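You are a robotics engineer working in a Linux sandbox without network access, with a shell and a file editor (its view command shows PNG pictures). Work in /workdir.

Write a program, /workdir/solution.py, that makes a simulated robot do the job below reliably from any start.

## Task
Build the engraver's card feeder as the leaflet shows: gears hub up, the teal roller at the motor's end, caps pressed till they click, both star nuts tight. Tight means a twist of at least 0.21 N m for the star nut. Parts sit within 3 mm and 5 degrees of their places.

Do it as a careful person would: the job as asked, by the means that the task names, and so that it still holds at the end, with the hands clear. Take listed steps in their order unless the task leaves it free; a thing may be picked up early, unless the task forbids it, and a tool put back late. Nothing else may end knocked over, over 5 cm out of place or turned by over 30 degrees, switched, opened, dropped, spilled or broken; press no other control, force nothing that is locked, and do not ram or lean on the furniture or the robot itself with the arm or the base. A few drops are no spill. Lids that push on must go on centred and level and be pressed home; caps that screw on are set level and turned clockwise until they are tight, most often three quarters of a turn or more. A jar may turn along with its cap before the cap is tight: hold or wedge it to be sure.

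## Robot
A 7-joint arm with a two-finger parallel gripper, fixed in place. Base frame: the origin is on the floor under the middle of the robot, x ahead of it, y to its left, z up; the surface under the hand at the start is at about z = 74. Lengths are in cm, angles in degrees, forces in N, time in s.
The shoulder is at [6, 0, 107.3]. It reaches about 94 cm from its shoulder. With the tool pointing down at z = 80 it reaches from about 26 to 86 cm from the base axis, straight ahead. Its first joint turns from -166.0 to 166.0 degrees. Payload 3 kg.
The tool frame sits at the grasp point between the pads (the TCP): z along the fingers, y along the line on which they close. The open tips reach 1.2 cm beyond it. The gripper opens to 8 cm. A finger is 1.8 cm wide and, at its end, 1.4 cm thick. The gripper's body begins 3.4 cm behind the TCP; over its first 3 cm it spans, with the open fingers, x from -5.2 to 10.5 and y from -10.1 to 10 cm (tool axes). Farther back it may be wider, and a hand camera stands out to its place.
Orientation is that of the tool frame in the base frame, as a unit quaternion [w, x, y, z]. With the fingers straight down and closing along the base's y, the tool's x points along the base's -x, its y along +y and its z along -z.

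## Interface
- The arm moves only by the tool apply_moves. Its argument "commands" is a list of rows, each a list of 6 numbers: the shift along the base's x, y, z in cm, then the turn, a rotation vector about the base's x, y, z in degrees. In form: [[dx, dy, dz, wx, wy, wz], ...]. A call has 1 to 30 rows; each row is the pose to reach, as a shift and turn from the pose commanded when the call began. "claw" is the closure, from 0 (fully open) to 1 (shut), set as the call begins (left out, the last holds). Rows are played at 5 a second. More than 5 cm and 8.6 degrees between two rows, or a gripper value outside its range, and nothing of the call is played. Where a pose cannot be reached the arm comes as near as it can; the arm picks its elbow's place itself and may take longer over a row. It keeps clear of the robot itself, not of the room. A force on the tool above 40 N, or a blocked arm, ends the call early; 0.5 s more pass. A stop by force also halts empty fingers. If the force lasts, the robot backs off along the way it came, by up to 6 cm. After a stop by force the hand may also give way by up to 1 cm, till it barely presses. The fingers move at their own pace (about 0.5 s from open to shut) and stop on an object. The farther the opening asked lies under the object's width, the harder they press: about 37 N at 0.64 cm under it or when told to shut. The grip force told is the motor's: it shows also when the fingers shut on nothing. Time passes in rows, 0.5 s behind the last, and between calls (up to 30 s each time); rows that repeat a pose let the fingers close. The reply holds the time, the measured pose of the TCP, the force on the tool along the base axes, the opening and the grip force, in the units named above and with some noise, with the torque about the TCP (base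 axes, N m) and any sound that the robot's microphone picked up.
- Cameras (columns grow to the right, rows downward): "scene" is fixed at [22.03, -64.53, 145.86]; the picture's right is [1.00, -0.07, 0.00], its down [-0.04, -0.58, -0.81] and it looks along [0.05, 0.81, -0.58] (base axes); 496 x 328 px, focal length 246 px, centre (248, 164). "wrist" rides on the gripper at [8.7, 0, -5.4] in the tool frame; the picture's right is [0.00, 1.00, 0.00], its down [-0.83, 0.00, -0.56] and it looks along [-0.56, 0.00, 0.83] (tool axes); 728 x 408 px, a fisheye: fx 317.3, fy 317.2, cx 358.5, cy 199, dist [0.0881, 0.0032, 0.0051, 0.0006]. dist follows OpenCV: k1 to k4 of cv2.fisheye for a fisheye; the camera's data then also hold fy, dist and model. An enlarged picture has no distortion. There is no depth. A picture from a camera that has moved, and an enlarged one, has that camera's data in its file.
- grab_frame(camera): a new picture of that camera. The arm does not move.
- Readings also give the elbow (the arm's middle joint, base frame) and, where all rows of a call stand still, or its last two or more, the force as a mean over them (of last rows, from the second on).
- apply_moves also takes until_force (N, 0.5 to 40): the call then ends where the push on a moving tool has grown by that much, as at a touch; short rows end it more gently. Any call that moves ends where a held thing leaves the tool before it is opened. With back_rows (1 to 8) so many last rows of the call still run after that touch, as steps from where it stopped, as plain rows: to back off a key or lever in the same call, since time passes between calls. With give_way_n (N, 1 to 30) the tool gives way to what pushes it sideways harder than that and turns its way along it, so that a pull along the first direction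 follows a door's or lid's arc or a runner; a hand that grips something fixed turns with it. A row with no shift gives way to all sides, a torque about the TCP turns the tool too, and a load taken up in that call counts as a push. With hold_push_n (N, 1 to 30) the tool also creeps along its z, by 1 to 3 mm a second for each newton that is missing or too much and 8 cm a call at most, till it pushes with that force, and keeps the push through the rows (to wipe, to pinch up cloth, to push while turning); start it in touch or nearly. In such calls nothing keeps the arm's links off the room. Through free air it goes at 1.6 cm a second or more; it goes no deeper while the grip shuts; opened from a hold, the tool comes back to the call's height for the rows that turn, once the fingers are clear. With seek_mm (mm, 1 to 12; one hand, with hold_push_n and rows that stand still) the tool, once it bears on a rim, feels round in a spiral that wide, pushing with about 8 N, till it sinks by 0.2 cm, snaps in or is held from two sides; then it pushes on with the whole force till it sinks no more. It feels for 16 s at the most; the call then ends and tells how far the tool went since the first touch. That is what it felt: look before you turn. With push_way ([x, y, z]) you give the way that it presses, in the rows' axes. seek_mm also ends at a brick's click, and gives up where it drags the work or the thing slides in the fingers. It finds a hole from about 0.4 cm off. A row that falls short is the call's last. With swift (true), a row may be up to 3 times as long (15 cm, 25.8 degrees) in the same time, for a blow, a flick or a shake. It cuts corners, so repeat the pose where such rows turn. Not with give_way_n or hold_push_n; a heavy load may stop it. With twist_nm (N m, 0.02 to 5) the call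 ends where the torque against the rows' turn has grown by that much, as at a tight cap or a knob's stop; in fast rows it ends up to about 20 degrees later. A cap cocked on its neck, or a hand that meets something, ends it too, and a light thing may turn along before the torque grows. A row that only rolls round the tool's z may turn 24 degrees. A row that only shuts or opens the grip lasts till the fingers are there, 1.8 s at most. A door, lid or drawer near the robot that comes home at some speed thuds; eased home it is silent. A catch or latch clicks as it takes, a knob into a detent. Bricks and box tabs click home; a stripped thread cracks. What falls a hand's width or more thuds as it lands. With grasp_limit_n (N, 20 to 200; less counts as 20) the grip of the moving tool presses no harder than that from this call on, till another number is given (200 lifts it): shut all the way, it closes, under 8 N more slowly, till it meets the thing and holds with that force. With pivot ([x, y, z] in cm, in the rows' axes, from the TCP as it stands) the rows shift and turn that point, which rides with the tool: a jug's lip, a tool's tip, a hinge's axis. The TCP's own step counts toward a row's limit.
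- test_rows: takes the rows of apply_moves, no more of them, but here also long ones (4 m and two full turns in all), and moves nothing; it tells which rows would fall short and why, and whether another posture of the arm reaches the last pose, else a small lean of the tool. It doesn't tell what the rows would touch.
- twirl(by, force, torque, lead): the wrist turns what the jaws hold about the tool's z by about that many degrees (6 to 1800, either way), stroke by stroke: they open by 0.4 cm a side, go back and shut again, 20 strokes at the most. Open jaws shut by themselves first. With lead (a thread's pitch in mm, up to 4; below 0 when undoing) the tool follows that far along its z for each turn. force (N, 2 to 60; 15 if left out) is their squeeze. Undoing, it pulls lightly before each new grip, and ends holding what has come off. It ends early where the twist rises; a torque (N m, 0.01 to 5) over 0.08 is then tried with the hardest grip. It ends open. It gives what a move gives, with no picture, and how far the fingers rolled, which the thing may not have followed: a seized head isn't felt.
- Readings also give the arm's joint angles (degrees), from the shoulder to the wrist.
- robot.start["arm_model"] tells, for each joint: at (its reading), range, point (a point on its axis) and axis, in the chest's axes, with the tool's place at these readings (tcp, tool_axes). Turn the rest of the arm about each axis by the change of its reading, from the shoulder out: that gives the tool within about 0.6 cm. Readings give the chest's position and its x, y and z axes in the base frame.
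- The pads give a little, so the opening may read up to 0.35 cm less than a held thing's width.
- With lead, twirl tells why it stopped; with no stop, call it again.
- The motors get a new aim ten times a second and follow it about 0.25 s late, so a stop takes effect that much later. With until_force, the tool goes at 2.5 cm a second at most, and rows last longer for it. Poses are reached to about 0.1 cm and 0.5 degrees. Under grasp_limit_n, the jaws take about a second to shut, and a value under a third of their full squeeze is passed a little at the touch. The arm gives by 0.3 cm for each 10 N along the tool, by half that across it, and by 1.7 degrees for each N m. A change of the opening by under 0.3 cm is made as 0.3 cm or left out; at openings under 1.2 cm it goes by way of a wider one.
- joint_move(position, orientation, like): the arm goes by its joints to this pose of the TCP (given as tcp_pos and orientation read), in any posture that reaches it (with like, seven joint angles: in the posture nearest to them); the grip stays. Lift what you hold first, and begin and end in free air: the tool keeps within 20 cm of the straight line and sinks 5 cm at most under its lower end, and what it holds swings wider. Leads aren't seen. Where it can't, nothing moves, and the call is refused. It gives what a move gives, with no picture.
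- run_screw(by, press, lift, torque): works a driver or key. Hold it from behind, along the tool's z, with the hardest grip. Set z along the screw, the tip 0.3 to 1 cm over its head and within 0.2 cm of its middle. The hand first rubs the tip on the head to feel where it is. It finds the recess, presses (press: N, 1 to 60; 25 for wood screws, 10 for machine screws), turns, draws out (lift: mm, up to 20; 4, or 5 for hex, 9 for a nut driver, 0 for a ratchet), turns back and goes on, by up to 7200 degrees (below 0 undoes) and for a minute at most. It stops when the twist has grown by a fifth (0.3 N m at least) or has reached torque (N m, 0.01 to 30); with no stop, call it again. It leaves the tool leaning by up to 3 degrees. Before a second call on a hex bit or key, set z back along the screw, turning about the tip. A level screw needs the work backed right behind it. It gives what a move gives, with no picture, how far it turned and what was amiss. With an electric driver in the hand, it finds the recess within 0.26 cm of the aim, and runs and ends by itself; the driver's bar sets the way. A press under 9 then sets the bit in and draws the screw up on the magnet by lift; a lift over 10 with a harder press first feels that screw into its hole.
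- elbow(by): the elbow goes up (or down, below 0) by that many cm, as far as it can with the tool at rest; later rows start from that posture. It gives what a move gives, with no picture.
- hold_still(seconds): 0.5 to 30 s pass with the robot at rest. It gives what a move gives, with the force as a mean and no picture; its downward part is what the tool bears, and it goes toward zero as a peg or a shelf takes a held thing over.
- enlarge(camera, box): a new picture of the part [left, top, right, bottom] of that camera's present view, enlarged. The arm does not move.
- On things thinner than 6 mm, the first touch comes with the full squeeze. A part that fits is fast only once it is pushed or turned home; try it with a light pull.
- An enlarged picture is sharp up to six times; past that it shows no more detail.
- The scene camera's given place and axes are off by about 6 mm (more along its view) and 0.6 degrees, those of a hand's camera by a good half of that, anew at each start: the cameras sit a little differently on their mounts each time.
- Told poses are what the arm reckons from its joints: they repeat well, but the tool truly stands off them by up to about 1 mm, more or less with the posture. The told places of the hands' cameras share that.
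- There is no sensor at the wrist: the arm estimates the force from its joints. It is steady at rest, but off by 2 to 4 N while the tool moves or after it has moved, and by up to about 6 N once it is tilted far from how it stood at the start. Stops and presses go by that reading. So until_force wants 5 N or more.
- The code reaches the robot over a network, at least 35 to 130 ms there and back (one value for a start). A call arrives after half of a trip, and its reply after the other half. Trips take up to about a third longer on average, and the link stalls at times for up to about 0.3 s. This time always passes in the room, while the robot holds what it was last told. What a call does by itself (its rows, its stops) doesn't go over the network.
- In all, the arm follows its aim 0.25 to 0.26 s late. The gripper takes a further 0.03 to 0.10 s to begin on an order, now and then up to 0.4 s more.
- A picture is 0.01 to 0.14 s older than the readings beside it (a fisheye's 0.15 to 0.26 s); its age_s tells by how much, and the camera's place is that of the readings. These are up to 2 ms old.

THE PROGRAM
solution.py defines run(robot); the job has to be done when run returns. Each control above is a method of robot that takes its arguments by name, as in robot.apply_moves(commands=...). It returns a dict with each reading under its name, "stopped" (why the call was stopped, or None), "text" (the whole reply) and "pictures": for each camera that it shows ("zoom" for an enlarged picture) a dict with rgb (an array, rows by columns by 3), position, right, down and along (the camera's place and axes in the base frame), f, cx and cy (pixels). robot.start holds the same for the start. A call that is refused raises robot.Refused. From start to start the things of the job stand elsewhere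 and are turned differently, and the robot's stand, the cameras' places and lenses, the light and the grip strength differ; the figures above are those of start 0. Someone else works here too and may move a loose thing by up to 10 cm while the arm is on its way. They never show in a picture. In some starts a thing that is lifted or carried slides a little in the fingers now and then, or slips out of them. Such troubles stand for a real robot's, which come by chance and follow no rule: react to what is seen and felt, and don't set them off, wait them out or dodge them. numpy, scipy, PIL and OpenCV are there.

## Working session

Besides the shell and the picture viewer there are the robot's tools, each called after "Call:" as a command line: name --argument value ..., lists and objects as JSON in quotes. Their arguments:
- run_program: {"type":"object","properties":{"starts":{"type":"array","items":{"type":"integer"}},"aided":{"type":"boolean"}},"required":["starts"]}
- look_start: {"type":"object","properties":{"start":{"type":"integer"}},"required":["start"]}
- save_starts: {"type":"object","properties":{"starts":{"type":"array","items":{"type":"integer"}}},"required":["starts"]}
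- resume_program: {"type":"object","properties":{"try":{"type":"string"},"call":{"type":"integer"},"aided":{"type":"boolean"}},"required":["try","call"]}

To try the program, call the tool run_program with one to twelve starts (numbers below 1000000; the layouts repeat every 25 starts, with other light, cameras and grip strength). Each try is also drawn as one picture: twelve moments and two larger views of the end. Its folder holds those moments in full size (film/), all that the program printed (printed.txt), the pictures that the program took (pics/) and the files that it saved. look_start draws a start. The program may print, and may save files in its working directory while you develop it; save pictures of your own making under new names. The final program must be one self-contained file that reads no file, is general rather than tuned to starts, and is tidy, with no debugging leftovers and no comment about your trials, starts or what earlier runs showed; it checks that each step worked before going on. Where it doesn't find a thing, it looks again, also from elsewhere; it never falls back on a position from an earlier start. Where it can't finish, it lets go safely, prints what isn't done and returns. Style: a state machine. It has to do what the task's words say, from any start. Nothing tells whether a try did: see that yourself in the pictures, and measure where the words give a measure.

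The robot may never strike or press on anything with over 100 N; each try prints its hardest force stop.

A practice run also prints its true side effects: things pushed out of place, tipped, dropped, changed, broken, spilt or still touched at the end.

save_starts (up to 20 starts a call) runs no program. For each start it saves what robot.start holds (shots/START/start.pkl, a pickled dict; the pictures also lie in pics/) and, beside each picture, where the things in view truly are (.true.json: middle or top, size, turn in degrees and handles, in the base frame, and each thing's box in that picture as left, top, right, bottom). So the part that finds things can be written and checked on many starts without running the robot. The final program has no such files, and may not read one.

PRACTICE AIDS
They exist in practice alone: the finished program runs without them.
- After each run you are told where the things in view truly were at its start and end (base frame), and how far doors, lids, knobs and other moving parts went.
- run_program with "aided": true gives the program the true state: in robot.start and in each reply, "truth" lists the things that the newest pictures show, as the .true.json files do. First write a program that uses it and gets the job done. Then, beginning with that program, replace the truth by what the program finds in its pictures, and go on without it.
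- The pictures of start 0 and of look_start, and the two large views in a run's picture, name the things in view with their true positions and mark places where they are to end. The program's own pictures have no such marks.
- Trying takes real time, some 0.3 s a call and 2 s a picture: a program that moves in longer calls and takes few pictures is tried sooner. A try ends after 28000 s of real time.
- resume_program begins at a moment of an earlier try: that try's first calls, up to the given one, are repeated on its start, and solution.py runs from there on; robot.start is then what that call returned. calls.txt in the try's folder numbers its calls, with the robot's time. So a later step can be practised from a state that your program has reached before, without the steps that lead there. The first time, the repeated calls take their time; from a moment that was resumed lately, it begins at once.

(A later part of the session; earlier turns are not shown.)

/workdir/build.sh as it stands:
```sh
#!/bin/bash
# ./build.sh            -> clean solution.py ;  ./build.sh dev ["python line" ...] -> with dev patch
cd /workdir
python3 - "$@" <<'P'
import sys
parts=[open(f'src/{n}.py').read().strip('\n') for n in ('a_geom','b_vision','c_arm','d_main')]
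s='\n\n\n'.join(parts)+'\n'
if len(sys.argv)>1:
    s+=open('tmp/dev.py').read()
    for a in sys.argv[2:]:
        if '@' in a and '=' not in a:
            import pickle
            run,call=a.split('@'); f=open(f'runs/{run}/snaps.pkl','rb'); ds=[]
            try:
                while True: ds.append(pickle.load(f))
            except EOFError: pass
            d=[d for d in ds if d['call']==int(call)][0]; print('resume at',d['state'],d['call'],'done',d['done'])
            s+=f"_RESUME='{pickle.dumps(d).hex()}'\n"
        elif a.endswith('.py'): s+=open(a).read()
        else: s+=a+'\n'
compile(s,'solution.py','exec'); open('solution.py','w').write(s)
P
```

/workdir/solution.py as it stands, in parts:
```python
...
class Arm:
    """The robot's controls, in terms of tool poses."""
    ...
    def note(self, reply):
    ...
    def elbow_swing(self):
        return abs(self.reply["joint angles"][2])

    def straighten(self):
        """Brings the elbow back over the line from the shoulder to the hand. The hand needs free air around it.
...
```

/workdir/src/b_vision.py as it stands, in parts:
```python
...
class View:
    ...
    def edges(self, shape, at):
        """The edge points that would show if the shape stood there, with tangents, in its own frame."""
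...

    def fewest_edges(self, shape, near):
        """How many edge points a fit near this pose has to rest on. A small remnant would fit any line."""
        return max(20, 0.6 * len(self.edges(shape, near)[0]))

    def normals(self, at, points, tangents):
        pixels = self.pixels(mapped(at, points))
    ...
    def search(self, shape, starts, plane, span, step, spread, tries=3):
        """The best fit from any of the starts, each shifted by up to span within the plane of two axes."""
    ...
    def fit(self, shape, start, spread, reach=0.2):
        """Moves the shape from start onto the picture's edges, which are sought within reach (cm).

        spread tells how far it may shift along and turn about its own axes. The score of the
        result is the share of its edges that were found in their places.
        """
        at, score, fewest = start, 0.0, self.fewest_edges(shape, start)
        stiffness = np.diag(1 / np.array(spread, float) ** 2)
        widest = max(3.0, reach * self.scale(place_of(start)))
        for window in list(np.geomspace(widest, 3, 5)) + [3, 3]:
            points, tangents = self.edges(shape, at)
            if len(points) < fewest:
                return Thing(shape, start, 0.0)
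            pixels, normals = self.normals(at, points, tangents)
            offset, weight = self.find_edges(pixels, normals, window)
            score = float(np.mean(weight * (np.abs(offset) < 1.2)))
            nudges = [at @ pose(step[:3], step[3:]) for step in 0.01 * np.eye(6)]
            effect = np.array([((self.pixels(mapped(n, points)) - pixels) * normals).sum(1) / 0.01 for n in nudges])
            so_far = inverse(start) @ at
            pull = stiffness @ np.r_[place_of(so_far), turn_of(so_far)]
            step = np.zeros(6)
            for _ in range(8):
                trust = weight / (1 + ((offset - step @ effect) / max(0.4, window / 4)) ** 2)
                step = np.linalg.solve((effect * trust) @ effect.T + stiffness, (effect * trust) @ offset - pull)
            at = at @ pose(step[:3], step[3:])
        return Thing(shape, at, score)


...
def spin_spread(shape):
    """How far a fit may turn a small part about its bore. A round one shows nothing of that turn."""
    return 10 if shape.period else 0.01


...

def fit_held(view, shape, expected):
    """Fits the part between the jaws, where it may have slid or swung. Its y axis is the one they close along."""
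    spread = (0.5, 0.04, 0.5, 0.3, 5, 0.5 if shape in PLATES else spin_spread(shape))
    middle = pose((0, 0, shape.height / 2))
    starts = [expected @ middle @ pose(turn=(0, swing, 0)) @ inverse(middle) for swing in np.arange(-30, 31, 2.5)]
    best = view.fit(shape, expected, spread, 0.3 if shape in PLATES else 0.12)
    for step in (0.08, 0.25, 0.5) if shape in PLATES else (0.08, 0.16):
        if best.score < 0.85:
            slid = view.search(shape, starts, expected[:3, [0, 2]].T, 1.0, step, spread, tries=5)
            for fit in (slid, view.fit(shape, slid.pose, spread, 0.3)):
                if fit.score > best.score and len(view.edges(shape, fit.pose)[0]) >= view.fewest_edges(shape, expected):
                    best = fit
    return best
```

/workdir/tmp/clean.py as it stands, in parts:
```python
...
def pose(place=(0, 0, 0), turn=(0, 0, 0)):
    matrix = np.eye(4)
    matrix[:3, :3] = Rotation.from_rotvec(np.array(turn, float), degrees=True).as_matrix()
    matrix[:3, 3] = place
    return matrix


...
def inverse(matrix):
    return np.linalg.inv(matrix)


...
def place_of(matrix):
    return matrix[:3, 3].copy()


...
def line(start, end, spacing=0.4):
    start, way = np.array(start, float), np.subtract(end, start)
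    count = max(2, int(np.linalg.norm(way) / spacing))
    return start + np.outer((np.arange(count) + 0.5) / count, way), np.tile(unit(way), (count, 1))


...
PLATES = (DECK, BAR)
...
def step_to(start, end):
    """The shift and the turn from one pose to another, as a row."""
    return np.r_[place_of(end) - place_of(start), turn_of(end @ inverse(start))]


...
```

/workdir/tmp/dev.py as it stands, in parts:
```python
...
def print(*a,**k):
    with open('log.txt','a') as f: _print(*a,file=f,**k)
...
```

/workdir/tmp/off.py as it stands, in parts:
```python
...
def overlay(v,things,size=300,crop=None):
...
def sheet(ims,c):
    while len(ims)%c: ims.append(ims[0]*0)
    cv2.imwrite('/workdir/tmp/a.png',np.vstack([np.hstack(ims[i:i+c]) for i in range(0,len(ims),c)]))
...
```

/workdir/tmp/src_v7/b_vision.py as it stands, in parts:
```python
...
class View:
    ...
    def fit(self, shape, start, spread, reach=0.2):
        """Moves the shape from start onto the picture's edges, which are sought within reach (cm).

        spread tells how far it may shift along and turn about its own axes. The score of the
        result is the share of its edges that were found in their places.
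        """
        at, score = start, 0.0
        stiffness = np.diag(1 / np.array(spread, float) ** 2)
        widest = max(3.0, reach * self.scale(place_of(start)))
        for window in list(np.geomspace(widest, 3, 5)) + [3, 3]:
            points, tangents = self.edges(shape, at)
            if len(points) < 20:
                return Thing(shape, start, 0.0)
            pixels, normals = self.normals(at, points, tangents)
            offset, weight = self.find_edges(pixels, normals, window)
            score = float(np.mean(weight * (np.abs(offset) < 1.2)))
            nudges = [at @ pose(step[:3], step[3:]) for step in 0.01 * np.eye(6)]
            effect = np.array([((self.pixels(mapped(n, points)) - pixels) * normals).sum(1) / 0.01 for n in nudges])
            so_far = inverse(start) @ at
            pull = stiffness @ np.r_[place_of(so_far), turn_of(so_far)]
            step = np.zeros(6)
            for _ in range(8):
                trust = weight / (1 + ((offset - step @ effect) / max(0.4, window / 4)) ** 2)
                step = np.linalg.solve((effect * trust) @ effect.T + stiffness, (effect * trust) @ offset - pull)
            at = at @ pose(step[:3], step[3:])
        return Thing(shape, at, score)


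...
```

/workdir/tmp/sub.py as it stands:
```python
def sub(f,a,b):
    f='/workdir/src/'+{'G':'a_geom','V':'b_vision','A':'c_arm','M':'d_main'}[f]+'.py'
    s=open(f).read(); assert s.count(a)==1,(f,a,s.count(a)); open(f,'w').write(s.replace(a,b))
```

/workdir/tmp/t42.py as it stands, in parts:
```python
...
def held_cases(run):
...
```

View /workdir/tmp/a.png

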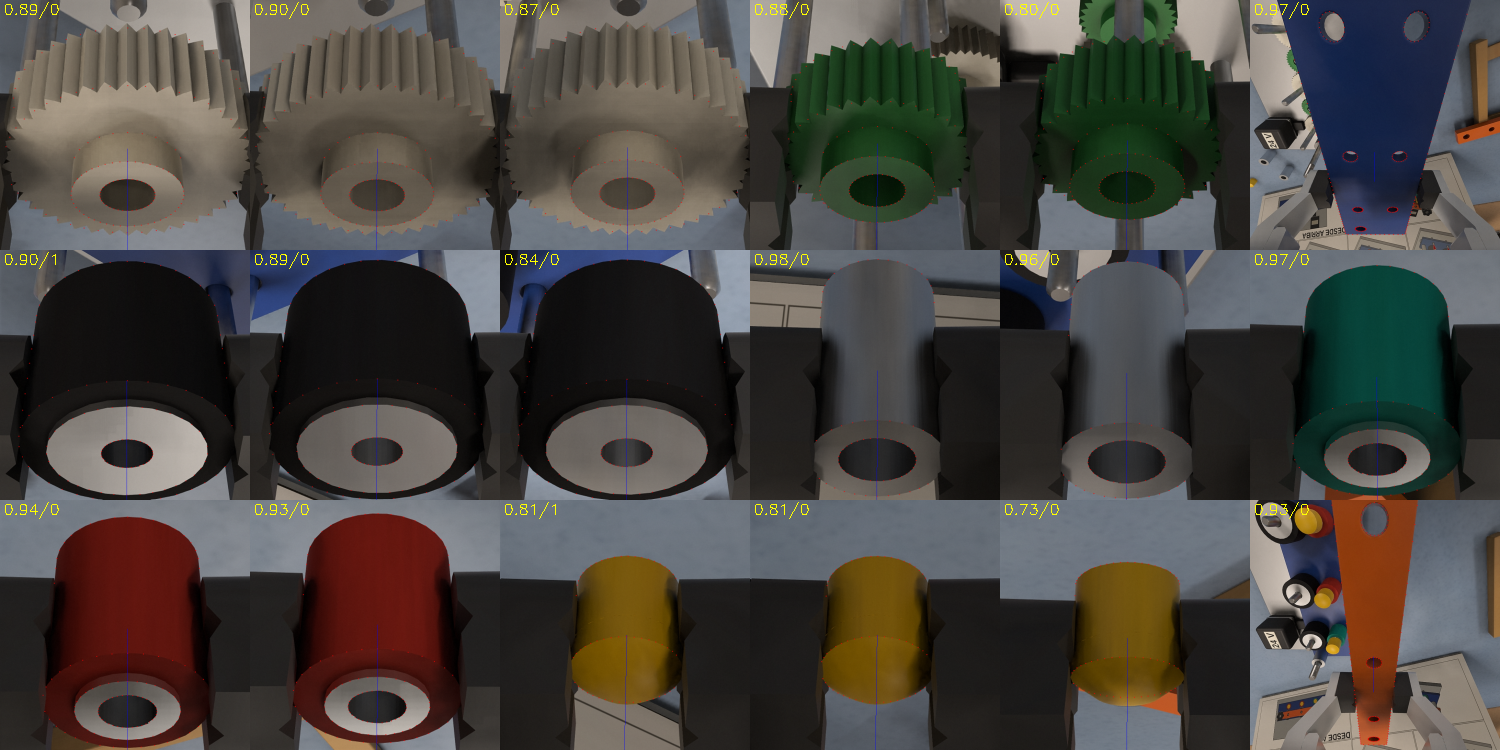

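```bash
cd /workdir/tmp && cat > e43.py <<'P'
from sub import sub
sub('V','''        at, score, fewest = start, 0.0, self.fewest_edges(shape, start)
''','''        at, score = start, 0.0
''')
sub('V','''            if len(points) < fewest:
''','''            if len(points) < 20:
''')
sub('V','''    def fewest_edges(self, shape, near):
        """How many edge points a fit near this pose has to rest on. A small remnant would fit any line."""
        return max(20, 0.6 * len(self.edges(shape, near)[0]))

''','')
s=open('../src/b_vision.py').read(); i=s.index('def fit_held')
s=s[:i]+'''def fit_held(view, shape, expected):
    """Fits the part between the jaws, where it may have slid or swung. Its y axis is the one they close along."""
    def edge_length(at):
        return len(view.edges(replace(shape, even=True), at)[0])

    def merit(fit):
        """Rings that are seen edge on would fit any line, and a slide has to show clearly."""
        edge_on = edge_length(fit.pose) < 0.7 * edge_length(expected)
        return fit.score - edge_on - min(0.15, 0.3 * np.linalg.norm(place_of(fit.pose) - place_of(expected)))

    spread = (0.5, 0.04, 0.5, 0.3, 5, 0.5 if shape in PLATES else spin_spread(shape))
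    middle = pose((0, 0, shape.height / 2))
    starts = [expected @ middle @ pose(turn=(0, swing, 0)) @ inverse(middle) for swing in np.arange(-30, 31, 2.5)]
    best = view.fit(shape, expected, spread, 0.3 if shape in PLATES else 0.12)
    for step in (0.08, 0.25, 0.5) if shape in PLATES else (0.08, 0.16):
        if best.score < 0.85:
            slid = view.search(shape, starts, expected[:3, [0, 2]].T, 1.0, step, spread, tries=5)
            best = max(best, slid, view.fit(shape, slid.pose, spread, 0.3), key=merit)
    return best
'''
open('../src/b_vision.py','w').write(s)
P
python3 e43.py && cat > t43.py <<'P'
from t42 import *
rng=np.random.default_rng(0); ims=[]; R=collections.defaultdict(collections.Counter); out=[]
for run in sorted(f.split('/')[-1] for f in glob.glob('/workdir/runs/043_*')):
    for n,sh,v,tool,hold,score,local in held_cases(run):
        if (run,n)==('043_start164',32): continue
        f=fit_held(v,sh,tool@hold); loc=inverse(tool)@f.pose; st=step_to(hold,loc)
        if np.linalg.norm(st[:3])>.25 or f.score<.6 or (run,n)==('043_start164',30):
            out.append(f"{run} {n} {sh.name} {score} {f.score:.2f} {st.round(2)}"); ims.append(overlay(v,[f],250))
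        if sh in PLATES: continue
        # pretend that it slid: start from a wrong expectation
        mid=pose((0,0,sh.height/2)); e=f.pose@mid@pose((rng.uniform(-.5,.5),0,rng.uniform(-.2,.6)),(0,rng.uniform(-15,15),0))@inverse(mid)
        g=fit_held(v,sh,e); err=np.linalg.norm(place_of(inverse(f.pose)@g.pose)[:2])
        R[sh.name]['unseen' if g.score<=.55 else 'ok' if err<.12 else 'off' if err<.3 else 'WRONG']+=1
print('\n'.join(out[:12])); print({k:dict(c) for k,c in R.items()}); sheet(ims[:6],6)
P
time python3 t43.py
```

```text
043_start164 30 drive gear 0.91 0.82 [-0.11 -0.03  0.06 -0.06 -0.07 -0.  ]
043_start177 55 drive roller 0.93 0.93 [ -0.1   -0.13   0.85   3.39 -11.15   0.27]
{'drive gear': {'ok': 35, 'unseen': 2}, 'idler gear': {'ok': 20, 'unseen': 5}, 'drive roller': {'ok': 36}, 'spacer sleeve': {'ok': 23, 'unseen': 1}, 'teal roller': {'ok': 11, 'unseen': 1}, 'red roller': {'ok': 21, 'unseen': 4}, 'cap': {'ok': 36}, 'star nut': {'ok': 20, 'unseen': 4}}
real	3m3.423s
user	3m1.643s
sys	0m0.729s
```

View /workdir/tmp/a.png

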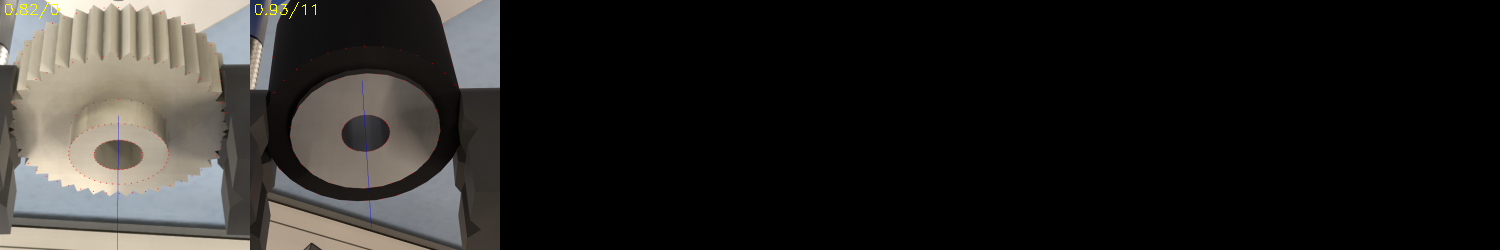

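```bash
cd /workdir && ./build.sh && cat >> solution.py <<'P'

def run(robot):
    a=Arm.__new__(Arm); a.robot=robot; a.sounds=[]; a.note(robot.start); a.aim=a.tool
    a.straighten(); print(a.reply['tcp_pos'],a.reply['joint angles'],a.opening)
    if a.elbow_swing()>30: a.straighten(); print(a.reply['tcp_pos'],a.reply['joint angles'],a.opening)
P
```

```text
(no output)
```

Call:
resume_program --try "040_start164" --call 492

```text
start 164: the program ran to its end; ended at 879 s after 2 calls; force stops 0; side effects: cf spacer0 is still touched; picture: runs/044_start164/film.png
truly, at the start (base frame, cm): feeder chassis middle [29.1, 43.3, 78.1], turned 13.0 degrees; feeder deck middle [5.2, 71.2, 75.7], turned -38.0 degrees; bearing bar middle [10.0, 77.4, 75.8], turned -38.0 degrees; drive gear middle [15.3, 53.8, 74.6], turned 14.0 degrees; drive roller middle [38.2, 23.1, 75.1], turned 38.0 degrees; cleaning roller middle [44.5, 35.6, 75.1], turned -21.0 degrees; drive gear middle [0.4, 60.1, 74.6], turned -6.0 degrees; drive roller middle [40.1, 28.2, 75.1], turned -17.0 degrees; pinch roller middle [57.3, 32.3, 75.1], turned 85.0 degrees; drive gear middle [-7.1, 61.3, 74.6], turned -136.0 degrees; drive roller middle [51.1, 27.0, 75.1], turned -116.0 degrees; pinch roller middle [45.6, 39.9, 75.1], turned 118.0 degrees; idler gear middle [9.2, 50.0, 74.6], turned 113.0 degrees; spacer sleeve middle [41.4, 54.0, 75.2], turned -170.0 degrees; idler gear middle [6.3, 55.0, 74.6], turned -34.0 degrees; spacer sleeve middle [70.4, 30.4, 75.2], turned 5.0 degrees
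truly, at the end (base frame, cm): feeder chassis middle [29.1, 43.3, 78.1], turned 13.0 degrees; feeder deck middle [29.6, 41.4, 77.2], turned 13.0 degrees; bearing bar middle [10.0, 77.4, 75.8], turned -38.0 degrees; drive roller middle [29.3, 42.6, 78.6], turned 70.0 degrees; cleaning roller middle [44.5, 35.6, 75.1], turned -21.0 degrees; drive roller middle [23.8, 41.3, 78.6], turned 45.0 degrees; pinch roller middle [57.3, 32.3, 75.1], turned 85.0 degrees; drive roller middle [34.7, 43.9, 78.6], turned -123.0 degrees; pinch roller middle [45.6, 39.9, 75.1], turned 118.0 degrees; spacer sleeve middle [25.6, 54.6, 110.2], turned -32.0 degrees; spacer sleeve middle [70.4, 30.4, 75.2], turned 5.0 degrees; shaft cap middle [47.4, 44.5, 74.7], turned -82.0 degrees; shaft cap middle [59.8, 51.5, 74.7], turned -28.0 degrees; star nut middle [54.2, 41.7, 74.8], turned -37.0 degrees; star nut middle [71.6, 44.3, 74.8], turned -43.0 degrees; leaflet middle [43.6, 72.4, 87.3], turned -33.0 degrees
[25.61, 54.57, 111.09] [61.4, 4.1, 9.0, 107.6, -0.2, 68.4, -97.8] 1.44
```

```bash
cd /workdir && ./build.sh dev && cp -r src tmp/src_v8
```

```text
(no output)
```

Call:
run_program --starts '[186,187,188,189,190,191,192,193,194,197,198,199]'

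```text
start 186: the program ran to its end; ended at 1073 s after 545 calls; force stops 0; side effects: none; picture: runs/045_start186/film.png
truly, at the start (base frame, cm): feeder chassis middle [43.6, 30.3, 78.1], turned -133.0 degrees; feeder deck middle [40.0, 57.0, 75.7], turned -64.0 degrees; bearing bar middle [47.0, 60.4, 75.8], turned -64.0 degrees; drive gear middle [35.7, 46.0, 74.6], turned -77.0 degrees; drive roller middle [46.5, 14.4, 75.1], turned 73.0 degrees; cleaning roller middle [55.0, 17.9, 75.1], turned -53.0 degrees; drive gear middle [29.7, 53.8, 74.6], turned -36.0 degrees; drive roller middle [50.2, 7.8, 75.1], turned -91.0 degrees; pinch roller middle [56.6, -4.9, 75.1], turned -17.0 degrees; drive gear middle [21.7, 63.0, 74.6], turned -19.0 degrees; drive roller middle [55.7, 1.9, 75.1], turned -36.0 degrees; pinch roller middle [56.5, 11.4, 75.1], turned -107.0 degrees; idler gear middle [24.8, 37.5, 74.6], turned 37.0 degrees; spacer sleeve middle [52.4, 21.9, 75.2], turned 122.0 degrees; idler gear middle [26.9, 42.9, 74.6], turned -103.0 degrees; spacer sleeve middle [65.2, 26.2, 75.2], turned -98.0 degrees
truly, at the end (base frame, cm): feeder chassis middle [43.5, 30.4, 78.1], turned -133.0 degrees; feeder deck middle [42.1, 31.7, 77.2], turned -133.0 degrees; bearing bar middle [43.0, 30.8, 80.3], turned -133.0 degrees; drive roller middle [46.8, 34.9, 78.6], turned 105.0 degrees; cleaning roller middle [44.9, 36.7, 78.6], turned 19.0 degrees; drive roller middle [43.0, 30.8, 78.6], turned -43.0 degrees; pinch roller middle [37.3, 28.5, 78.6], turned 80.0 degrees; drive roller middle [39.2, 26.7, 78.6], turned 21.0 degrees; pinch roller middle [41.1, 32.6, 78.6], turned -25.0 degrees; spacer sleeve middle [36.8, 24.2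, 78.7], turned -86.0 degrees; shaft cap middle [44.9, 36.7, 80.5], turned 121.0 degrees; shaft cap middle [41.1, 32.6, 80.5], turned 143.0 degrees; shaft cap middle [37.3, 28.5, 80.5], turned -132.0 degrees; star nut middle [49.1, 37.4, 81.5], turned -119.0 degrees; star nut middle [36.8, 24.2, 81.5], turned -7.0 degrees; deck rest middle [42.5, 58.2, 74.7], turned -64.0 degrees

start 187: the program ran to its end; ended at 1097 s after 544 calls; force stops 0; side effects: none; picture: runs/045_start187/film.png
truly, at the start (base frame, cm): feeder chassis middle [64.1, -14.5, 78.1], turned 61.0 degrees; feeder deck middle [71.4, 9.9, 75.7], turned -107.0 degrees; bearing bar middle [78.8, 7.5, 75.8], turned -107.0 degrees; drive gear middle [47.2, -0.8, 74.6], turned -37.0 degrees; drive roller middle [47.1, -22.5, 75.1], turned -58.0 degrees; cleaning roller middle [53.4, -38.0, 75.1], turned -96.0 degrees; drive gear middle [60.7, 9.6, 74.6], turned -129.0 degrees; drive roller middle [43.4, -39.2, 75.1], turned -101.0 degrees; pinch roller middle [50.0, -56.1, 75.1], turned -135.0 degrees; drive gear middle [64.3, 23.8, 74.6], turned -98.0 degrees; drive roller middle [41.1, -48.4, 75.1], turned -16.0 degrees; pinch roller middle [56.6, -31.1, 75.1], turned -25.0 degrees; idler gear middle [56.0, 0.9, 74.6], turned 163.0 degrees; spacer sleeve middle [37.8, -28.9, 75.2], turned 5.0 degrees; idler gear middle [55.3, 9.2, 74.6], turned 177.0 degrees; spacer sleeve middle [62.3, -37.3, 75.2], turned -103.0 degrees
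truly, at the end (base frame, cm): feeder chassis middle [64.0, -14.4, 78.1], turned 61.0 degrees; feeder deck middle [65.7, -15.4, 77.2], turned 61.0 degrees; bearing bar middle [64.6, -14.8, 80.3], turned -119.0 degrees; drive gear middle [61.9, -19.7, 76.0], turned -66.0 degrees; drive roller middle [61.9, -19.6, 78.6], turned -56.0 degrees; cleaning roller middle [64.2, -20.9, 78.6], turned -120.0 degrees; drive gear middle [64.7, -14.8, 76.0], turned -178.0 degrees; drive roller middle [64.6, -14.8, 78.6], turned -80.0 degrees; pinch roller middle [69.7, -11.2, 78.6], turned -149.0 degrees; drive gear middle [67.4, -9.9, 76.0], turned -148.0 degrees; drive roller middle [67.4, -9.9, 78.6], turned 10.0 degrees; pinch roller middle [66.9, -16.1, 78.6], turned -60.0 degrees; spacer sleeve middle [69.1, -7.0, 78.7], turned 41.0 degrees; spacer sleeve middle [60.3, -22.6, 78.7], turned -77.0 degrees; shaft cap middle [64.2, -20.9, 80.5], turned -61.0 degrees; shaft cap middle [66.9, -16.0, 80.5], turned -124.0 degrees

start 188: the program ran to its end; ended at 1101 s after 560 calls; force stops 0; side effects: none; picture: runs/045_start188/film.png
truly, at the start (base frame, cm): feeder chassis middle [46.3, 32.0, 78.1], turned -147.0 degrees; feeder deck middle [35.8, 54.1, 75.7], turned -43.0 degrees; bearing bar middle [41.2, 59.8, 75.8], turned -43.0 degrees; drive gear middle [29.6, 45.7, 74.6], turned -102.0 degrees; drive roller middle [45.0, 10.8, 75.1], turned -34.0 degrees; cleaning roller middle [55.8, 11.0, 75.1], turned 168.0 degrees; drive gear middle [22.0, 48.6, 74.6], turned -100.0 degrees; drive roller middle [50.5, 17.0, 75.1], turned -29.0 degrees; pinch roller middle [63.1, 21.5, 75.1], turned -62.0 degrees; drive gear middle [20.3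, 62.2, 74.6], turned -103.0 degrees; drive roller middle [54.7, 0.3, 75.1], turned -19.0 degrees; pinch roller middle [58.1, 15.3, 75.1], turned 76.0 degrees; idler gear middle [22.7, 37.9, 74.6], turned -79.0 degrees; idler gear middle [12.1, 48.4, 74.6], turned -67.0 degrees; spacer sleeve middle [61.5, 4.7, 75.2], turned 131.0 degrees; shaft cap middle [64.5, 33.5, 74.7], turned -11.0 degrees
truly, at the end (base frame, cm): feeder chassis middle [46.3, 32.0, 78.1], turned -147.0 degrees; feeder deck middle [45.2, 33.7, 77.2], turned -146.0 degrees; bearing bar middle [46.0, 32.6, 80.3], turned -147.0 degrees; drive roller middle [45.9, 32.6, 78.6], turned -11.0 degrees; cleaning roller middle [49.2, 37.9, 78.6], turned -123.0 degrees; drive roller middle [50.6, 35.7, 78.6], turned -10.0 degrees; pinch roller middle [44.5, 34.7, 78.6], turned -3.0 degrees; drive roller middle [41.3, 29.5, 78.6], turned 25.0 degrees; pinch roller middle [39.8, 31.7, 78.6], turned 134.0 degrees; spacer sleeve middle [38.4, 27.6, 78.7], turned -10.0 degrees; shaft cap middle [49.2, 37.8, 80.5], turned 32.0 degrees; shaft cap middle [44.5, 34.8, 80.5], turned -63.0 degrees; shaft cap middle [39.8, 31.7, 80.5], turned 16.0 degrees; star nut middle [53.4, 37.5, 81.5], turned -64.0 degrees; star nut middle [38.4, 27.7, 81.5], turned 179.0 degrees; deck rest middle [37.8, 56.2, 74.7], turned -43.0 degrees

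start 189: the program ran to its end; ended at 1126 s after 550 calls; force stops 0; side effects: none; picture: runs/045_start189/film.png
truly, at the start (base frame, cm): feeder chassis middle [29.1, 43.3, 78.1], turned 13.0 degrees; feeder deck middle [5.2, 71.2, 75.7], turned -38.0 degrees; bearing bar middle [10.0, 77.4, 75.8], turned -38.0 degrees; drive gear middle [15.3, 53.8, 74.6], turned 14.0 degrees; drive roller middle [38.2, 23.1, 75.1], turned 38.0 degrees; cleaning roller middle [44.5, 35.6, 75.1], turned -21.0 degrees; drive gear middle [0.4, 60.1, 74.6], turned -6.0 degrees; drive roller middle [40.1, 28.2, 75.1], turned -17.0 degrees; pinch roller middle [57.3, 32.3, 75.1], turned 85.0 degrees; drive gear middle [-7.1, 61.3, 74.6], turned -136.0 degrees; drive roller middle [51.1, 27.0, 75.1], turned -116.0 degrees; pinch roller middle [45.6, 39.9, 75.1], turned 118.0 degrees; idler gear middle [9.2, 50.0, 74.6], turned 113.0 degrees; spacer sleeve middle [41.4, 54.0, 75.2], turned -170.0 degrees; idler gear middle [6.3, 55.0, 74.6], turned -34.0 degrees; spacer sleeve middle [70.4, 30.4, 75.2], turned 5.0 degrees
truly, at the end (base frame, cm): feeder chassis middle [29.1, 43.1, 78.1], turned 13.0 degrees; feeder deck middle [29.6, 41.3, 77.2], turned 13.0 degrees; bearing bar middle [29.2, 42.5, 80.3], turned -167.0 degrees; drive roller middle [29.2, 42.5, 78.6], turned 60.0 degrees; cleaning roller middle [24.4, 38.7, 78.6], turned 1.0 degrees; drive roller middle [23.8, 41.2, 78.6], turned 46.0 degrees; pinch roller middle [35.3, 41.3, 78.6], turned 119.0 degrees; drive roller middle [34.7, 43.8, 78.6], turned -123.0 degrees; pinch roller middle [29.8, 40.0, 78.6], turned -163.0 degrees; shaft cap middle [24.4, 38.6, 80.5], turned -32.0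 degrees; shaft cap middle [29.8, 39.9, 80.5], turned -9.0 degrees; shaft cap middle [35.3, 41.2, 80.5], turned -29.0 degrees; star nut middle [20.5, 40.4, 81.5], turned -36.0 degrees; star nut middle [38.0, 44.5, 81.5], turned -111.0 degrees; leaflet middle [43.6, 72.4, 87.3], turned -33.0 degrees

start 190: the program ran to its end; ended at 1112 s after 548 calls; force stops 0; side effects: none; picture: runs/045_start190/film.png
truly, at the start (base frame, cm): feeder chassis middle [50.4, 38.5, 78.1], turned -150.0 degrees; feeder deck middle [36.4, 64.5, 75.7], turned -51.0 degrees; bearing bar middle [42.5, 69.4, 75.8], turned -51.0 degrees; drive gear middle [37.1, 47.8, 74.6], turned -132.0 degrees; drive roller middle [43.8, 13.3, 75.1], turned 132.0 degrees; cleaning roller middle [55.1, 25.3, 75.1], turned -86.0 degrees; drive gear middle [24.3, 51.2, 74.6], turned -176.0 degrees; drive roller middle [50.5, 6.8, 75.1], turned 166.0 degrees; pinch roller middle [63.1, 0.3, 75.1], turned -129.0 degrees; drive gear middle [21.9, 44.7, 74.6], turned -73.0 degrees; drive roller middle [70.7, -1.2, 75.1], turned -145.0 degrees; pinch roller middle [45.4, 22.1, 75.1], turned -98.0 degrees; idler gear middle [29.6, 47.8, 74.6], turned 15.0 degrees; spacer sleeve middle [29.2, 33.8, 75.2], turned 37.0 degrees; idler gear middle [26.8, 63.8, 74.6], turned 37.0 degrees; spacer sleeve middle [61.7, 21.7, 75.2], turned -38.0 degrees
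truly, at the end (base frame, cm): feeder chassis middle [50.4, 38.5, 78.1], turned -150.0 degrees; feeder deck middle [49.4, 40.2, 77.2], turned -150.0 degrees; bearing bar middle [50.1, 39.1, 80.3], turned -150.0 degrees; drive roller middle [54.9, 41.9, 78.6], turned 152.0 degrees; cleaning roller middle [53.6, 44.1, 78.6], turned -15.0 degrees; drive roller middle [50.1, 39.0, 78.6], turned -164.0 degrees; pinch roller middle [43.9, 38.5, 78.6], turned -49.0 degrees; drive roller middle [45.2, 36.2, 78.6], turned -105.0 degrees; pinch roller middle [48.8, 41.3, 78.6], turned -53.0 degrees; spacer sleeve middle [42.3, 34.5, 78.7], turned -10.0 degrees; shaft cap middle [53.6, 44.2, 80.5], turned 64.0 degrees; shaft cap middle [48.7, 41.3, 80.5], turned -32.0 degrees; shaft cap middle [43.9, 38.5, 80.5], turned 163.0 degrees; star nut middle [57.8, 43.6, 81.5], turned -122.0 degrees; star nut middle [42.3, 34.6, 81.5], turned -119.0 degrees; leaflet middle [71.9, 50.1, 87.3], turned -56.0 degrees

start 191: the program ran to its end; ended at 1130 s after 552 calls; force stops 0; side effects: none; picture: runs/045_start191/film.png
truly, at the start (base frame, cm): feeder chassis middle [47.5, 40.8, 78.1], turned -106.0 degrees; feeder deck middle [39.2, 67.6, 75.7], turned -58.0 degrees; bearing bar middle [45.8, 71.8, 75.8], turned -58.0 degrees; drive gear middle [39.6, 54.3, 74.6], turned -47.0 degrees; drive roller middle [46.4, 18.7, 75.1], turned -43.0 degrees; cleaning roller middle [65.8, 29.8, 75.1], turned -9.0 degrees; drive gear middle [34.9, 58.6, 74.6], turned -49.0 degrees; drive roller middle [48.9, 14.7, 75.1], turned -55.0 degrees; drive gear middle [22.9, 56.5, 74.6], turned -127.0 degrees; drive roller middle [55.9, 6.8, 75.1], turned 109.0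 degrees; pinch roller middle [57.3, 25.0, 75.1], turned -101.0 degrees; idler gear middle [29.9, 50.2, 74.6], turned -98.0 degrees; spacer sleeve middle [59.1, 14.0, 75.2], turned 30.0 degrees; idler gear middle [20.0, 66.1, 74.6], turned 155.0 degrees; spacer sleeve middle [55.2, 57.2, 75.2], turned -105.0 degrees; shaft cap middle [68.5, 33.3, 74.7], turned -28.0 degrees
truly, at the end (base frame, cm): feeder chassis middle [47.4, 40.6, 78.1], turned -107.0 degrees; feeder deck middle [45.5, 41.1, 77.2], turned -107.0 degrees; bearing bar middle [46.7, 40.8, 80.3], turned -107.0 degrees; drive roller middle [48.4, 46.2, 78.6], turned -109.0 degrees; cleaning roller middle [45.9, 46.9, 78.6], turned 85.0 degrees; drive roller middle [46.8, 40.8, 78.6], turned 9.0 degrees; pinch roller middle [42.7, 36.2, 78.6], turned -65.0 degrees; drive roller middle [45.2, 35.5, 78.6], turned -178.0 degrees; pinch roller middle [44.3, 41.6, 78.6], turned -12.0 degrees; spacer sleeve middle [44.1, 32.2, 78.7], turned 57.0 degrees; spacer sleeve middle [49.3, 49.5, 78.7], turned -37.0 degrees; shaft cap middle [45.8, 46.9, 80.5], turned 20.0 degrees; shaft cap middle [44.2, 41.6, 80.5], turned 1.0 degrees; shaft cap middle [42.6, 36.2, 80.5], turned -169.0 degrees; star nut middle [49.3, 49.4, 81.5], turned -115.0 degrees; star nut middle [44.2, 32.2, 81.5], turned 176.0 degrees

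start 192: the program ran to its end; ended at 1087 s after 536 calls; force stops 0; side effects: none; picture: runs/045_start192/film.png
truly, at the start (base frame, cm): feeder chassis middle [50.5, 24.7, 78.1], turned 128.0 degrees; feeder deck middle [40.5, 53.5, 75.7], turned -56.0 degrees; bearing bar middle [47.0, 57.9, 75.8], turned -56.0 degrees; drive gear middle [33.3, 23.2, 74.6], turned -131.0 degrees; drive roller middle [44.2, 11.5, 75.1], turned 22.0 degrees; cleaning roller middle [65.3, 2.5, 75.1], turned -79.0 degrees; drive gear middle [28.8, 30.5, 74.6], turned -29.0 degrees; drive roller middle [55.8, -1.1, 75.1], turned -28.0 degrees; pinch roller middle [77.0, 4.9, 75.1], turned -76.0 degrees; drive gear middle [31.0, 53.2, 74.6], turned 97.0 degrees; drive roller middle [63.3, -4.6, 75.1], turned 156.0 degrees; pinch roller middle [59.6, 3.2, 75.1], turned -13.0 degrees; idler gear middle [36.5, 35.1, 74.6], turned -178.0 degrees; spacer sleeve middle [83.2, 9.9, 75.2], turned 131.0 degrees; spacer sleeve middle [80.3, -5.2, 75.2], turned 42.0 degrees; shaft cap middle [64.2, 14.7, 74.7], turned -71.0 degrees
truly, at the end (base frame, cm): feeder chassis middle [50.5, 24.6, 78.1], turned 128.0 degrees; feeder deck middle [52.0, 25.9, 77.2], turned 128.0 degrees; bearing bar middle [51.0, 25.1, 80.3], turned -53.0 degrees; drive gear middle [54.4, 20.6, 76.0], turned -134.0 degrees; drive roller middle [54.4, 20.6, 78.6], turned 39.0 degrees; cleaning roller middle [56.5, 22.2, 78.6], turned -76.0 degrees; drive gear middle [51.0, 25.1, 76.0], turned -51.0 degrees; drive roller middle [51.0, 25.0, 78.6], turned 0.0 degrees; pinch roller middle [49.6, 31.0, 78.6], turned -73.0 degrees; drive gear middle [47.6, 29.5, 76.0], turned 94.0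 degrees; drive roller middle [47.6, 29.4, 78.6], turned -166.0 degrees; pinch roller middle [53.0, 26.6, 78.6], turned -2.0 degrees; idler gear middle [49.3, 27.2, 76.0], turned 127.0 degrees; spacer sleeve middle [45.5, 32.2, 78.7], turned 123.0 degrees; shaft cap middle [56.5, 22.2, 80.5], turned -29.0 degrees; shaft cap middle [53.1, 26.6, 80.5], turned -54.0 degrees

start 193: the program ran to its end; ended at 1140 s after 545 calls; force stops 0; side effects: none; picture: runs/045_start193/film.png
truly, at the start (base frame, cm): feeder chassis middle [30.9, 48.7, 78.1], turned -116.0 degrees; feeder deck middle [9.9, 68.6, 75.7], turned -32.0 degrees; bearing bar middle [14.1, 75.2, 75.8], turned -32.0 degrees; drive gear middle [25.5, 62.3, 74.6], turned -132.0 degrees; drive roller middle [23.6, 33.7, 75.1], turned -15.0 degrees; cleaning roller middle [60.7, 40.2, 75.1], turned -15.0 degrees; drive gear middle [11.1, 57.8, 74.6], turned 12.0 degrees; drive roller middle [46.3, 27.2, 75.1], turned 67.0 degrees; pinch roller middle [50.8, 31.8, 75.1], turned -88.0 degrees; drive gear middle [4.6, 53.4, 74.6], turned 47.0 degrees; drive roller middle [63.1, 22.6, 75.1], turned 153.0 degrees; pinch roller middle [44.9, 38.3, 75.1], turned 37.0 degrees; idler gear middle [15.3, 51.4, 74.6], turned 149.0 degrees; spacer sleeve middle [29.2, 31.3, 75.2], turned -108.0 degrees; idler gear middle [4.3, 59.8, 74.6], turned -144.0 degrees; spacer sleeve middle [37.5, 61.7, 75.2], turned 58.0 degrees
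truly, at the end (base frame, cm): feeder chassis middle [30.9, 48.6, 78.1], turned -117.0 degrees; feeder deck middle [29.1, 49.5, 77.2], turned -116.0 degrees; bearing bar middle [30.2, 48.9, 80.3], turned -117.0 degrees; drive roller middle [32.8, 54.0, 78.6], turned -2.0 degrees; cleaning roller middle [30.4, 55.1, 78.6], turned 19.0 degrees; drive roller middle [30.3, 49.0, 78.6], turned 111.0 degrees; pinch roller middle [25.5, 45.1, 78.6], turned -10.0 degrees; drive roller middle [27.8, 43.9, 78.6], turned -154.0 degrees; pinch roller middle [27.9, 50.1, 78.6], turned 105.0 degrees; spacer sleeve middle [26.2, 40.9, 78.7], turned -113.0 degrees; shaft cap middle [30.4, 55.1, 80.5], turned -27.0 degrees; shaft cap middle [27.9, 50.1, 80.5], turned -60.0 degrees; shaft cap middle [25.4, 45.1, 80.5], turned -57.0 degrees; star nut middle [34.3, 57.0, 81.5], turned -28.0 degrees; star nut middle [26.2, 40.9, 81.5], turned -39.0 degrees; leaflet middle [48.8, 70.5, 87.3], turned -31.0 degrees

start 194: the program ran to its end; ended at 1152 s after 576 calls; force stops 0; side effects: none; picture: runs/045_start194/film.png
truly, at the start (base frame, cm): feeder chassis middle [26.1, 48.6, 78.1], turned -178.0 degrees; feeder deck middle [11.1, 76.2, 75.7], turned -35.0 degrees; bearing bar middle [15.6, 82.5, 75.8], turned -35.0 degrees; drive gear middle [12.2, 59.8, 74.6], turned -30.0 degrees; drive roller middle [51.3, 45.8, 75.1], turned -32.0 degrees; cleaning roller middle [48.1, 40.3, 75.1], turned -25.0 degrees; drive gear middle [0.8, 65.2, 74.6], turned 116.0 degrees; drive roller middle [40.1, 31.0, 75.1], turned -66.0 degrees; pinch roller middle [41.8, 40.7, 75.1], turned -78.0 degrees; drive gear middle [-6.7, 69.7, 74.6], turned 36.0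 degrees; drive roller middle [48.5, 25.5, 75.1], turned 2.0 degrees; pinch roller middle [38.5, 59.6, 75.1], turned 145.0 degrees; idler gear middle [7.3, 50.5, 74.6], turned -55.0 degrees; spacer sleeve middle [37.4, 68.3, 75.2], turned 6.0 degrees; idler gear middle [11.3, 66.1, 74.6], turned 30.0 degrees; spacer sleeve middle [58.5, 20.6, 75.2], turned 88.0 degrees
truly, at the end (base frame, cm): feeder chassis middle [26.0, 48.7, 78.1], turned -179.0 degrees; feeder deck middle [25.9, 50.6, 77.2], turned -179.0 degrees; bearing bar middle [26.0, 49.4, 80.3], turned 1.0 degrees; drive gear middle [31.6, 49.5, 76.0], turned 10.0 degrees; drive roller middle [26.0, 49.3, 78.6], turned -6.0 degrees; cleaning roller middle [31.5, 52.0, 78.6], turned -9.0 degrees; drive gear middle [26.0, 49.4, 76.0], turned 102.0 degrees; drive roller middle [31.6, 49.4, 78.6], turned -14.0 degrees; pinch roller middle [20.3, 51.8, 78.6], turned -77.0 degrees; drive gear middle [20.4, 49.2, 76.0], turned 27.0 degrees; drive roller middle [20.4, 49.2, 78.6], turned 61.0 degrees; pinch roller middle [25.9, 51.9, 78.6], turned 141.0 degrees; idler gear middle [23.2, 49.3, 76.0], turned 110.0 degrees; spacer sleeve middle [17.0, 49.2, 78.7], turned 180.0 degrees; shaft cap middle [31.5, 52.1, 80.5], turned 44.0 degrees; shaft cap middle [20.3, 51.8, 80.5], turned 138.0 degrees

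start 197: the program ran to its end; ended at 1182 s after 561 calls; force stops 0; side effects: none; picture: runs/045_start197/film.png
truly, at the start (base frame, cm): feeder chassis middle [35.9, 53.6, 78.1], turned -76.0 degrees; feeder deck middle [26.2, 79.4, 75.7], turned -55.0 degrees; bearing bar middle [32.6, 83.9, 75.8], turned -55.0 degrees; drive gear middle [20.7, 62.7, 74.6], turned -57.0 degrees; drive roller middle [39.4, 34.6, 75.1], turned 82.0 degrees; cleaning roller middle [46.4, 41.0, 75.1], turned -1.0 degrees; drive gear middle [18.3, 69.7, 74.6], turned -45.0 degrees; drive roller middle [49.3, 30.2, 75.1], turned -50.0 degrees; pinch roller middle [53.1, 11.1, 75.1], turned 79.0 degrees; drive gear middle [12.7, 73.9, 74.6], turned -81.0 degrees; drive roller middle [58.6, 30.3, 75.1], turned 67.0 degrees; pinch roller middle [54.1, 52.4, 75.1], turned 33.0 degrees; idler gear middle [20.7, 49.1, 74.6], turned 145.0 degrees; spacer sleeve middle [46.1, 16.5, 75.2], turned 84.0 degrees; idler gear middle [11.9, 60.1, 74.6], turned 130.0 degrees; spacer sleeve middle [41.6, 27.8, 75.2], turned -77.0 degrees
truly, at the end (base frame, cm): feeder chassis middle [35.9, 53.7, 78.1], turned -76.0 degrees; feeder deck middle [34.0, 53.2, 77.2], turned -76.0 degrees; bearing bar middle [35.2, 53.4, 80.3], turned 104.0 degrees; drive roller middle [33.9, 58.9, 78.6], turned 46.0 degrees; cleaning roller middle [31.3, 58.3, 78.6], turned -82.0 degrees; drive roller middle [35.2, 53.5, 78.6], turned -76.0 degrees; pinch roller middle [34.1, 47.5, 78.6], turned 43.0 degrees; drive roller middle [36.6, 48.1, 78.6], turned 51.0 degrees; pinch roller middle [32.7, 52.9, 78.6], turned -23.0 degrees; spacer sleeve middle [37.4, 44.8, 78.7], turned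 117.0 degrees; spacer sleeve middle [33.0, 62.2, 78.7], turned -53.0 degrees; shaft cap middle [31.3, 58.3, 80.5], turned 86.0 degrees; shaft cap middle [34.0, 47.4, 80.5], turned 177.0 degrees; shaft cap middle [32.7, 52.9, 80.5], turned 28.0 degrees; star nut middle [33.0, 62.2, 81.5], turned 82.0 degrees; star nut middle [37.4, 44.8, 81.5], turned -168.0 degrees

start 198: the program ran to its end; ended at 1167 s after 559 calls; force stops 0; side effects: none; picture: runs/045_start198/film.png
truly, at the start (base frame, cm): feeder chassis middle [50.6, 48.2, 78.1], turned -47.0 degrees; feeder deck middle [31.4, 65.1, 75.7], turned -48.0 degrees; bearing bar middle [37.3, 70.3, 75.8], turned -48.0 degrees; drive gear middle [36.7, 44.8, 74.6], turned 24.0 degrees; drive roller middle [63.0, 28.4, 75.1], turned -134.0 degrees; cleaning roller middle [50.4, 18.9, 75.1], turned -10.0 degrees; drive gear middle [24.2, 56.5, 74.6], turned -61.0 degrees; drive roller middle [57.8, 15.8, 75.1], turned 23.0 degrees; pinch roller middle [65.3, 14.4, 75.1], turned 150.0 degrees; drive gear middle [11.6, 52.5, 74.6], turned -70.0 degrees; drive roller middle [59.5, 7.9, 75.1], turned -152.0 degrees; pinch roller middle [58.3, 34.1, 75.1], turned 100.0 degrees; idler gear middle [30.8, 37.9, 74.6], turned -40.0 degrees; spacer sleeve middle [46.6, 31.8, 75.2], turned 5.0 degrees; idler gear middle [19.4, 46.8, 74.6], turned -148.0 degrees; spacer sleeve middle [82.0, 11.5, 75.2], turned -136.0 degrees
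truly, at the end (base frame, cm): feeder chassis middle [50.5, 48.2, 78.1], turned -47.0 degrees; feeder deck middle [49.1, 46.8, 77.2], turned -47.0 degrees; bearing bar middle [50.1, 47.7, 80.3], turned -47.0 degrees; drive roller middle [46.2, 51.8, 78.6], turned -110.0 degrees; cleaning roller middle [44.3, 50.0, 78.6], turned -22.0 degrees; drive roller middle [50.0, 47.8, 78.6], turned 46.0 degrees; pinch roller middle [52.0, 41.9, 78.6], turned 149.0 degrees; drive roller middle [53.9, 43.7, 78.6], turned -118.0 degrees; pinch roller middle [48.2, 46.0, 78.6], turned 73.0 degrees; spacer sleeve middle [43.8, 54.3, 78.7], turned 38.0 degrees; spacer sleeve middle [56.2, 41.2, 78.7], turned -78.0 degrees; shaft cap middle [44.3, 50.0, 80.5], turned 40.0 degrees; shaft cap middle [52.0, 41.9, 80.5], turned -61.0 degrees; shaft cap middle [48.1, 45.9, 80.5], turned 92.0 degrees; star nut middle [43.8, 54.3, 81.5], turned -166.0 degrees; star nut middle [56.2, 41.2, 81.5], turned 151.0 degrees

start 199: the program ran to its end; ended at 1086 s after 532 calls; force stops 0; side effects: none; picture: runs/045_start199/film.png
truly, at the start (base frame, cm): feeder chassis middle [52.8, 43.1, 78.1], turned -177.0 degrees; feeder deck middle [35.1, 67.4, 75.7], turned -51.0 degrees; bearing bar middle [41.1, 72.3, 75.8], turned -51.0 degrees; drive gear middle [37.2, 34.9, 74.6], turned -74.0 degrees; drive roller middle [41.6, 24.5, 75.1], turned 21.0 degrees; cleaning roller middle [52.7, 23.0, 75.1], turned -32.0 degrees; drive gear middle [28.9, 50.3, 74.6], turned -69.0 degrees; drive roller middle [62.8, 12.8, 75.1], turned 130.0 degrees; pinch roller middle [66.4, 23.3, 75.1], turned 102.0 degrees; drive gear middle [22.6, 56.2, 74.6], turned -43.0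 degrees; drive roller middle [61.3, 1.8, 75.1], turned -165.0 degrees; pinch roller middle [62.3, 20.9, 75.1], turned 105.0 degrees; idler gear middle [34.4, 51.9, 74.6], turned -102.0 degrees; spacer sleeve middle [53.7, 17.2, 75.2], turned -176.0 degrees; idler gear middle [19.4, 68.1, 74.6], turned -133.0 degrees; spacer sleeve middle [84.0, 22.3, 75.2], turned -133.0 degrees
truly, at the end (base frame, cm): feeder chassis middle [52.8, 43.1, 78.1], turned -177.0 degrees; feeder deck middle [52.7, 45.1, 77.2], turned -177.0 degrees; bearing bar middle [52.8, 43.8, 80.3], turned 3.0 degrees; drive gear middle [58.3, 44.0, 76.0], turned -31.0 degrees; drive roller middle [58.4, 44.0, 78.6], turned 74.0 degrees; cleaning roller middle [58.2, 46.7, 78.6], turned -14.0 degrees; drive gear middle [52.8, 43.8, 76.0], turned -70.0 degrees; drive roller middle [52.8, 43.8, 78.6], turned 162.0 degrees; pinch roller middle [52.6, 46.4, 78.6], turned 130.0 degrees; drive gear middle [47.2, 43.6, 76.0], turned -100.0 degrees; drive roller middle [47.2, 43.5, 78.6], turned -153.0 degrees; pinch roller middle [47.1, 46.2, 78.6], turned 133.0 degrees; spacer sleeve middle [43.8, 43.4, 78.7], turned -165.0 degrees; shaft cap middle [58.3, 46.7, 80.5], turned -118.0 degrees; shaft cap middle [52.7, 46.4, 80.5], turned -158.0 degrees; shaft cap middle [47.1, 46.2, 80.5], turned -23.0 degrees
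```

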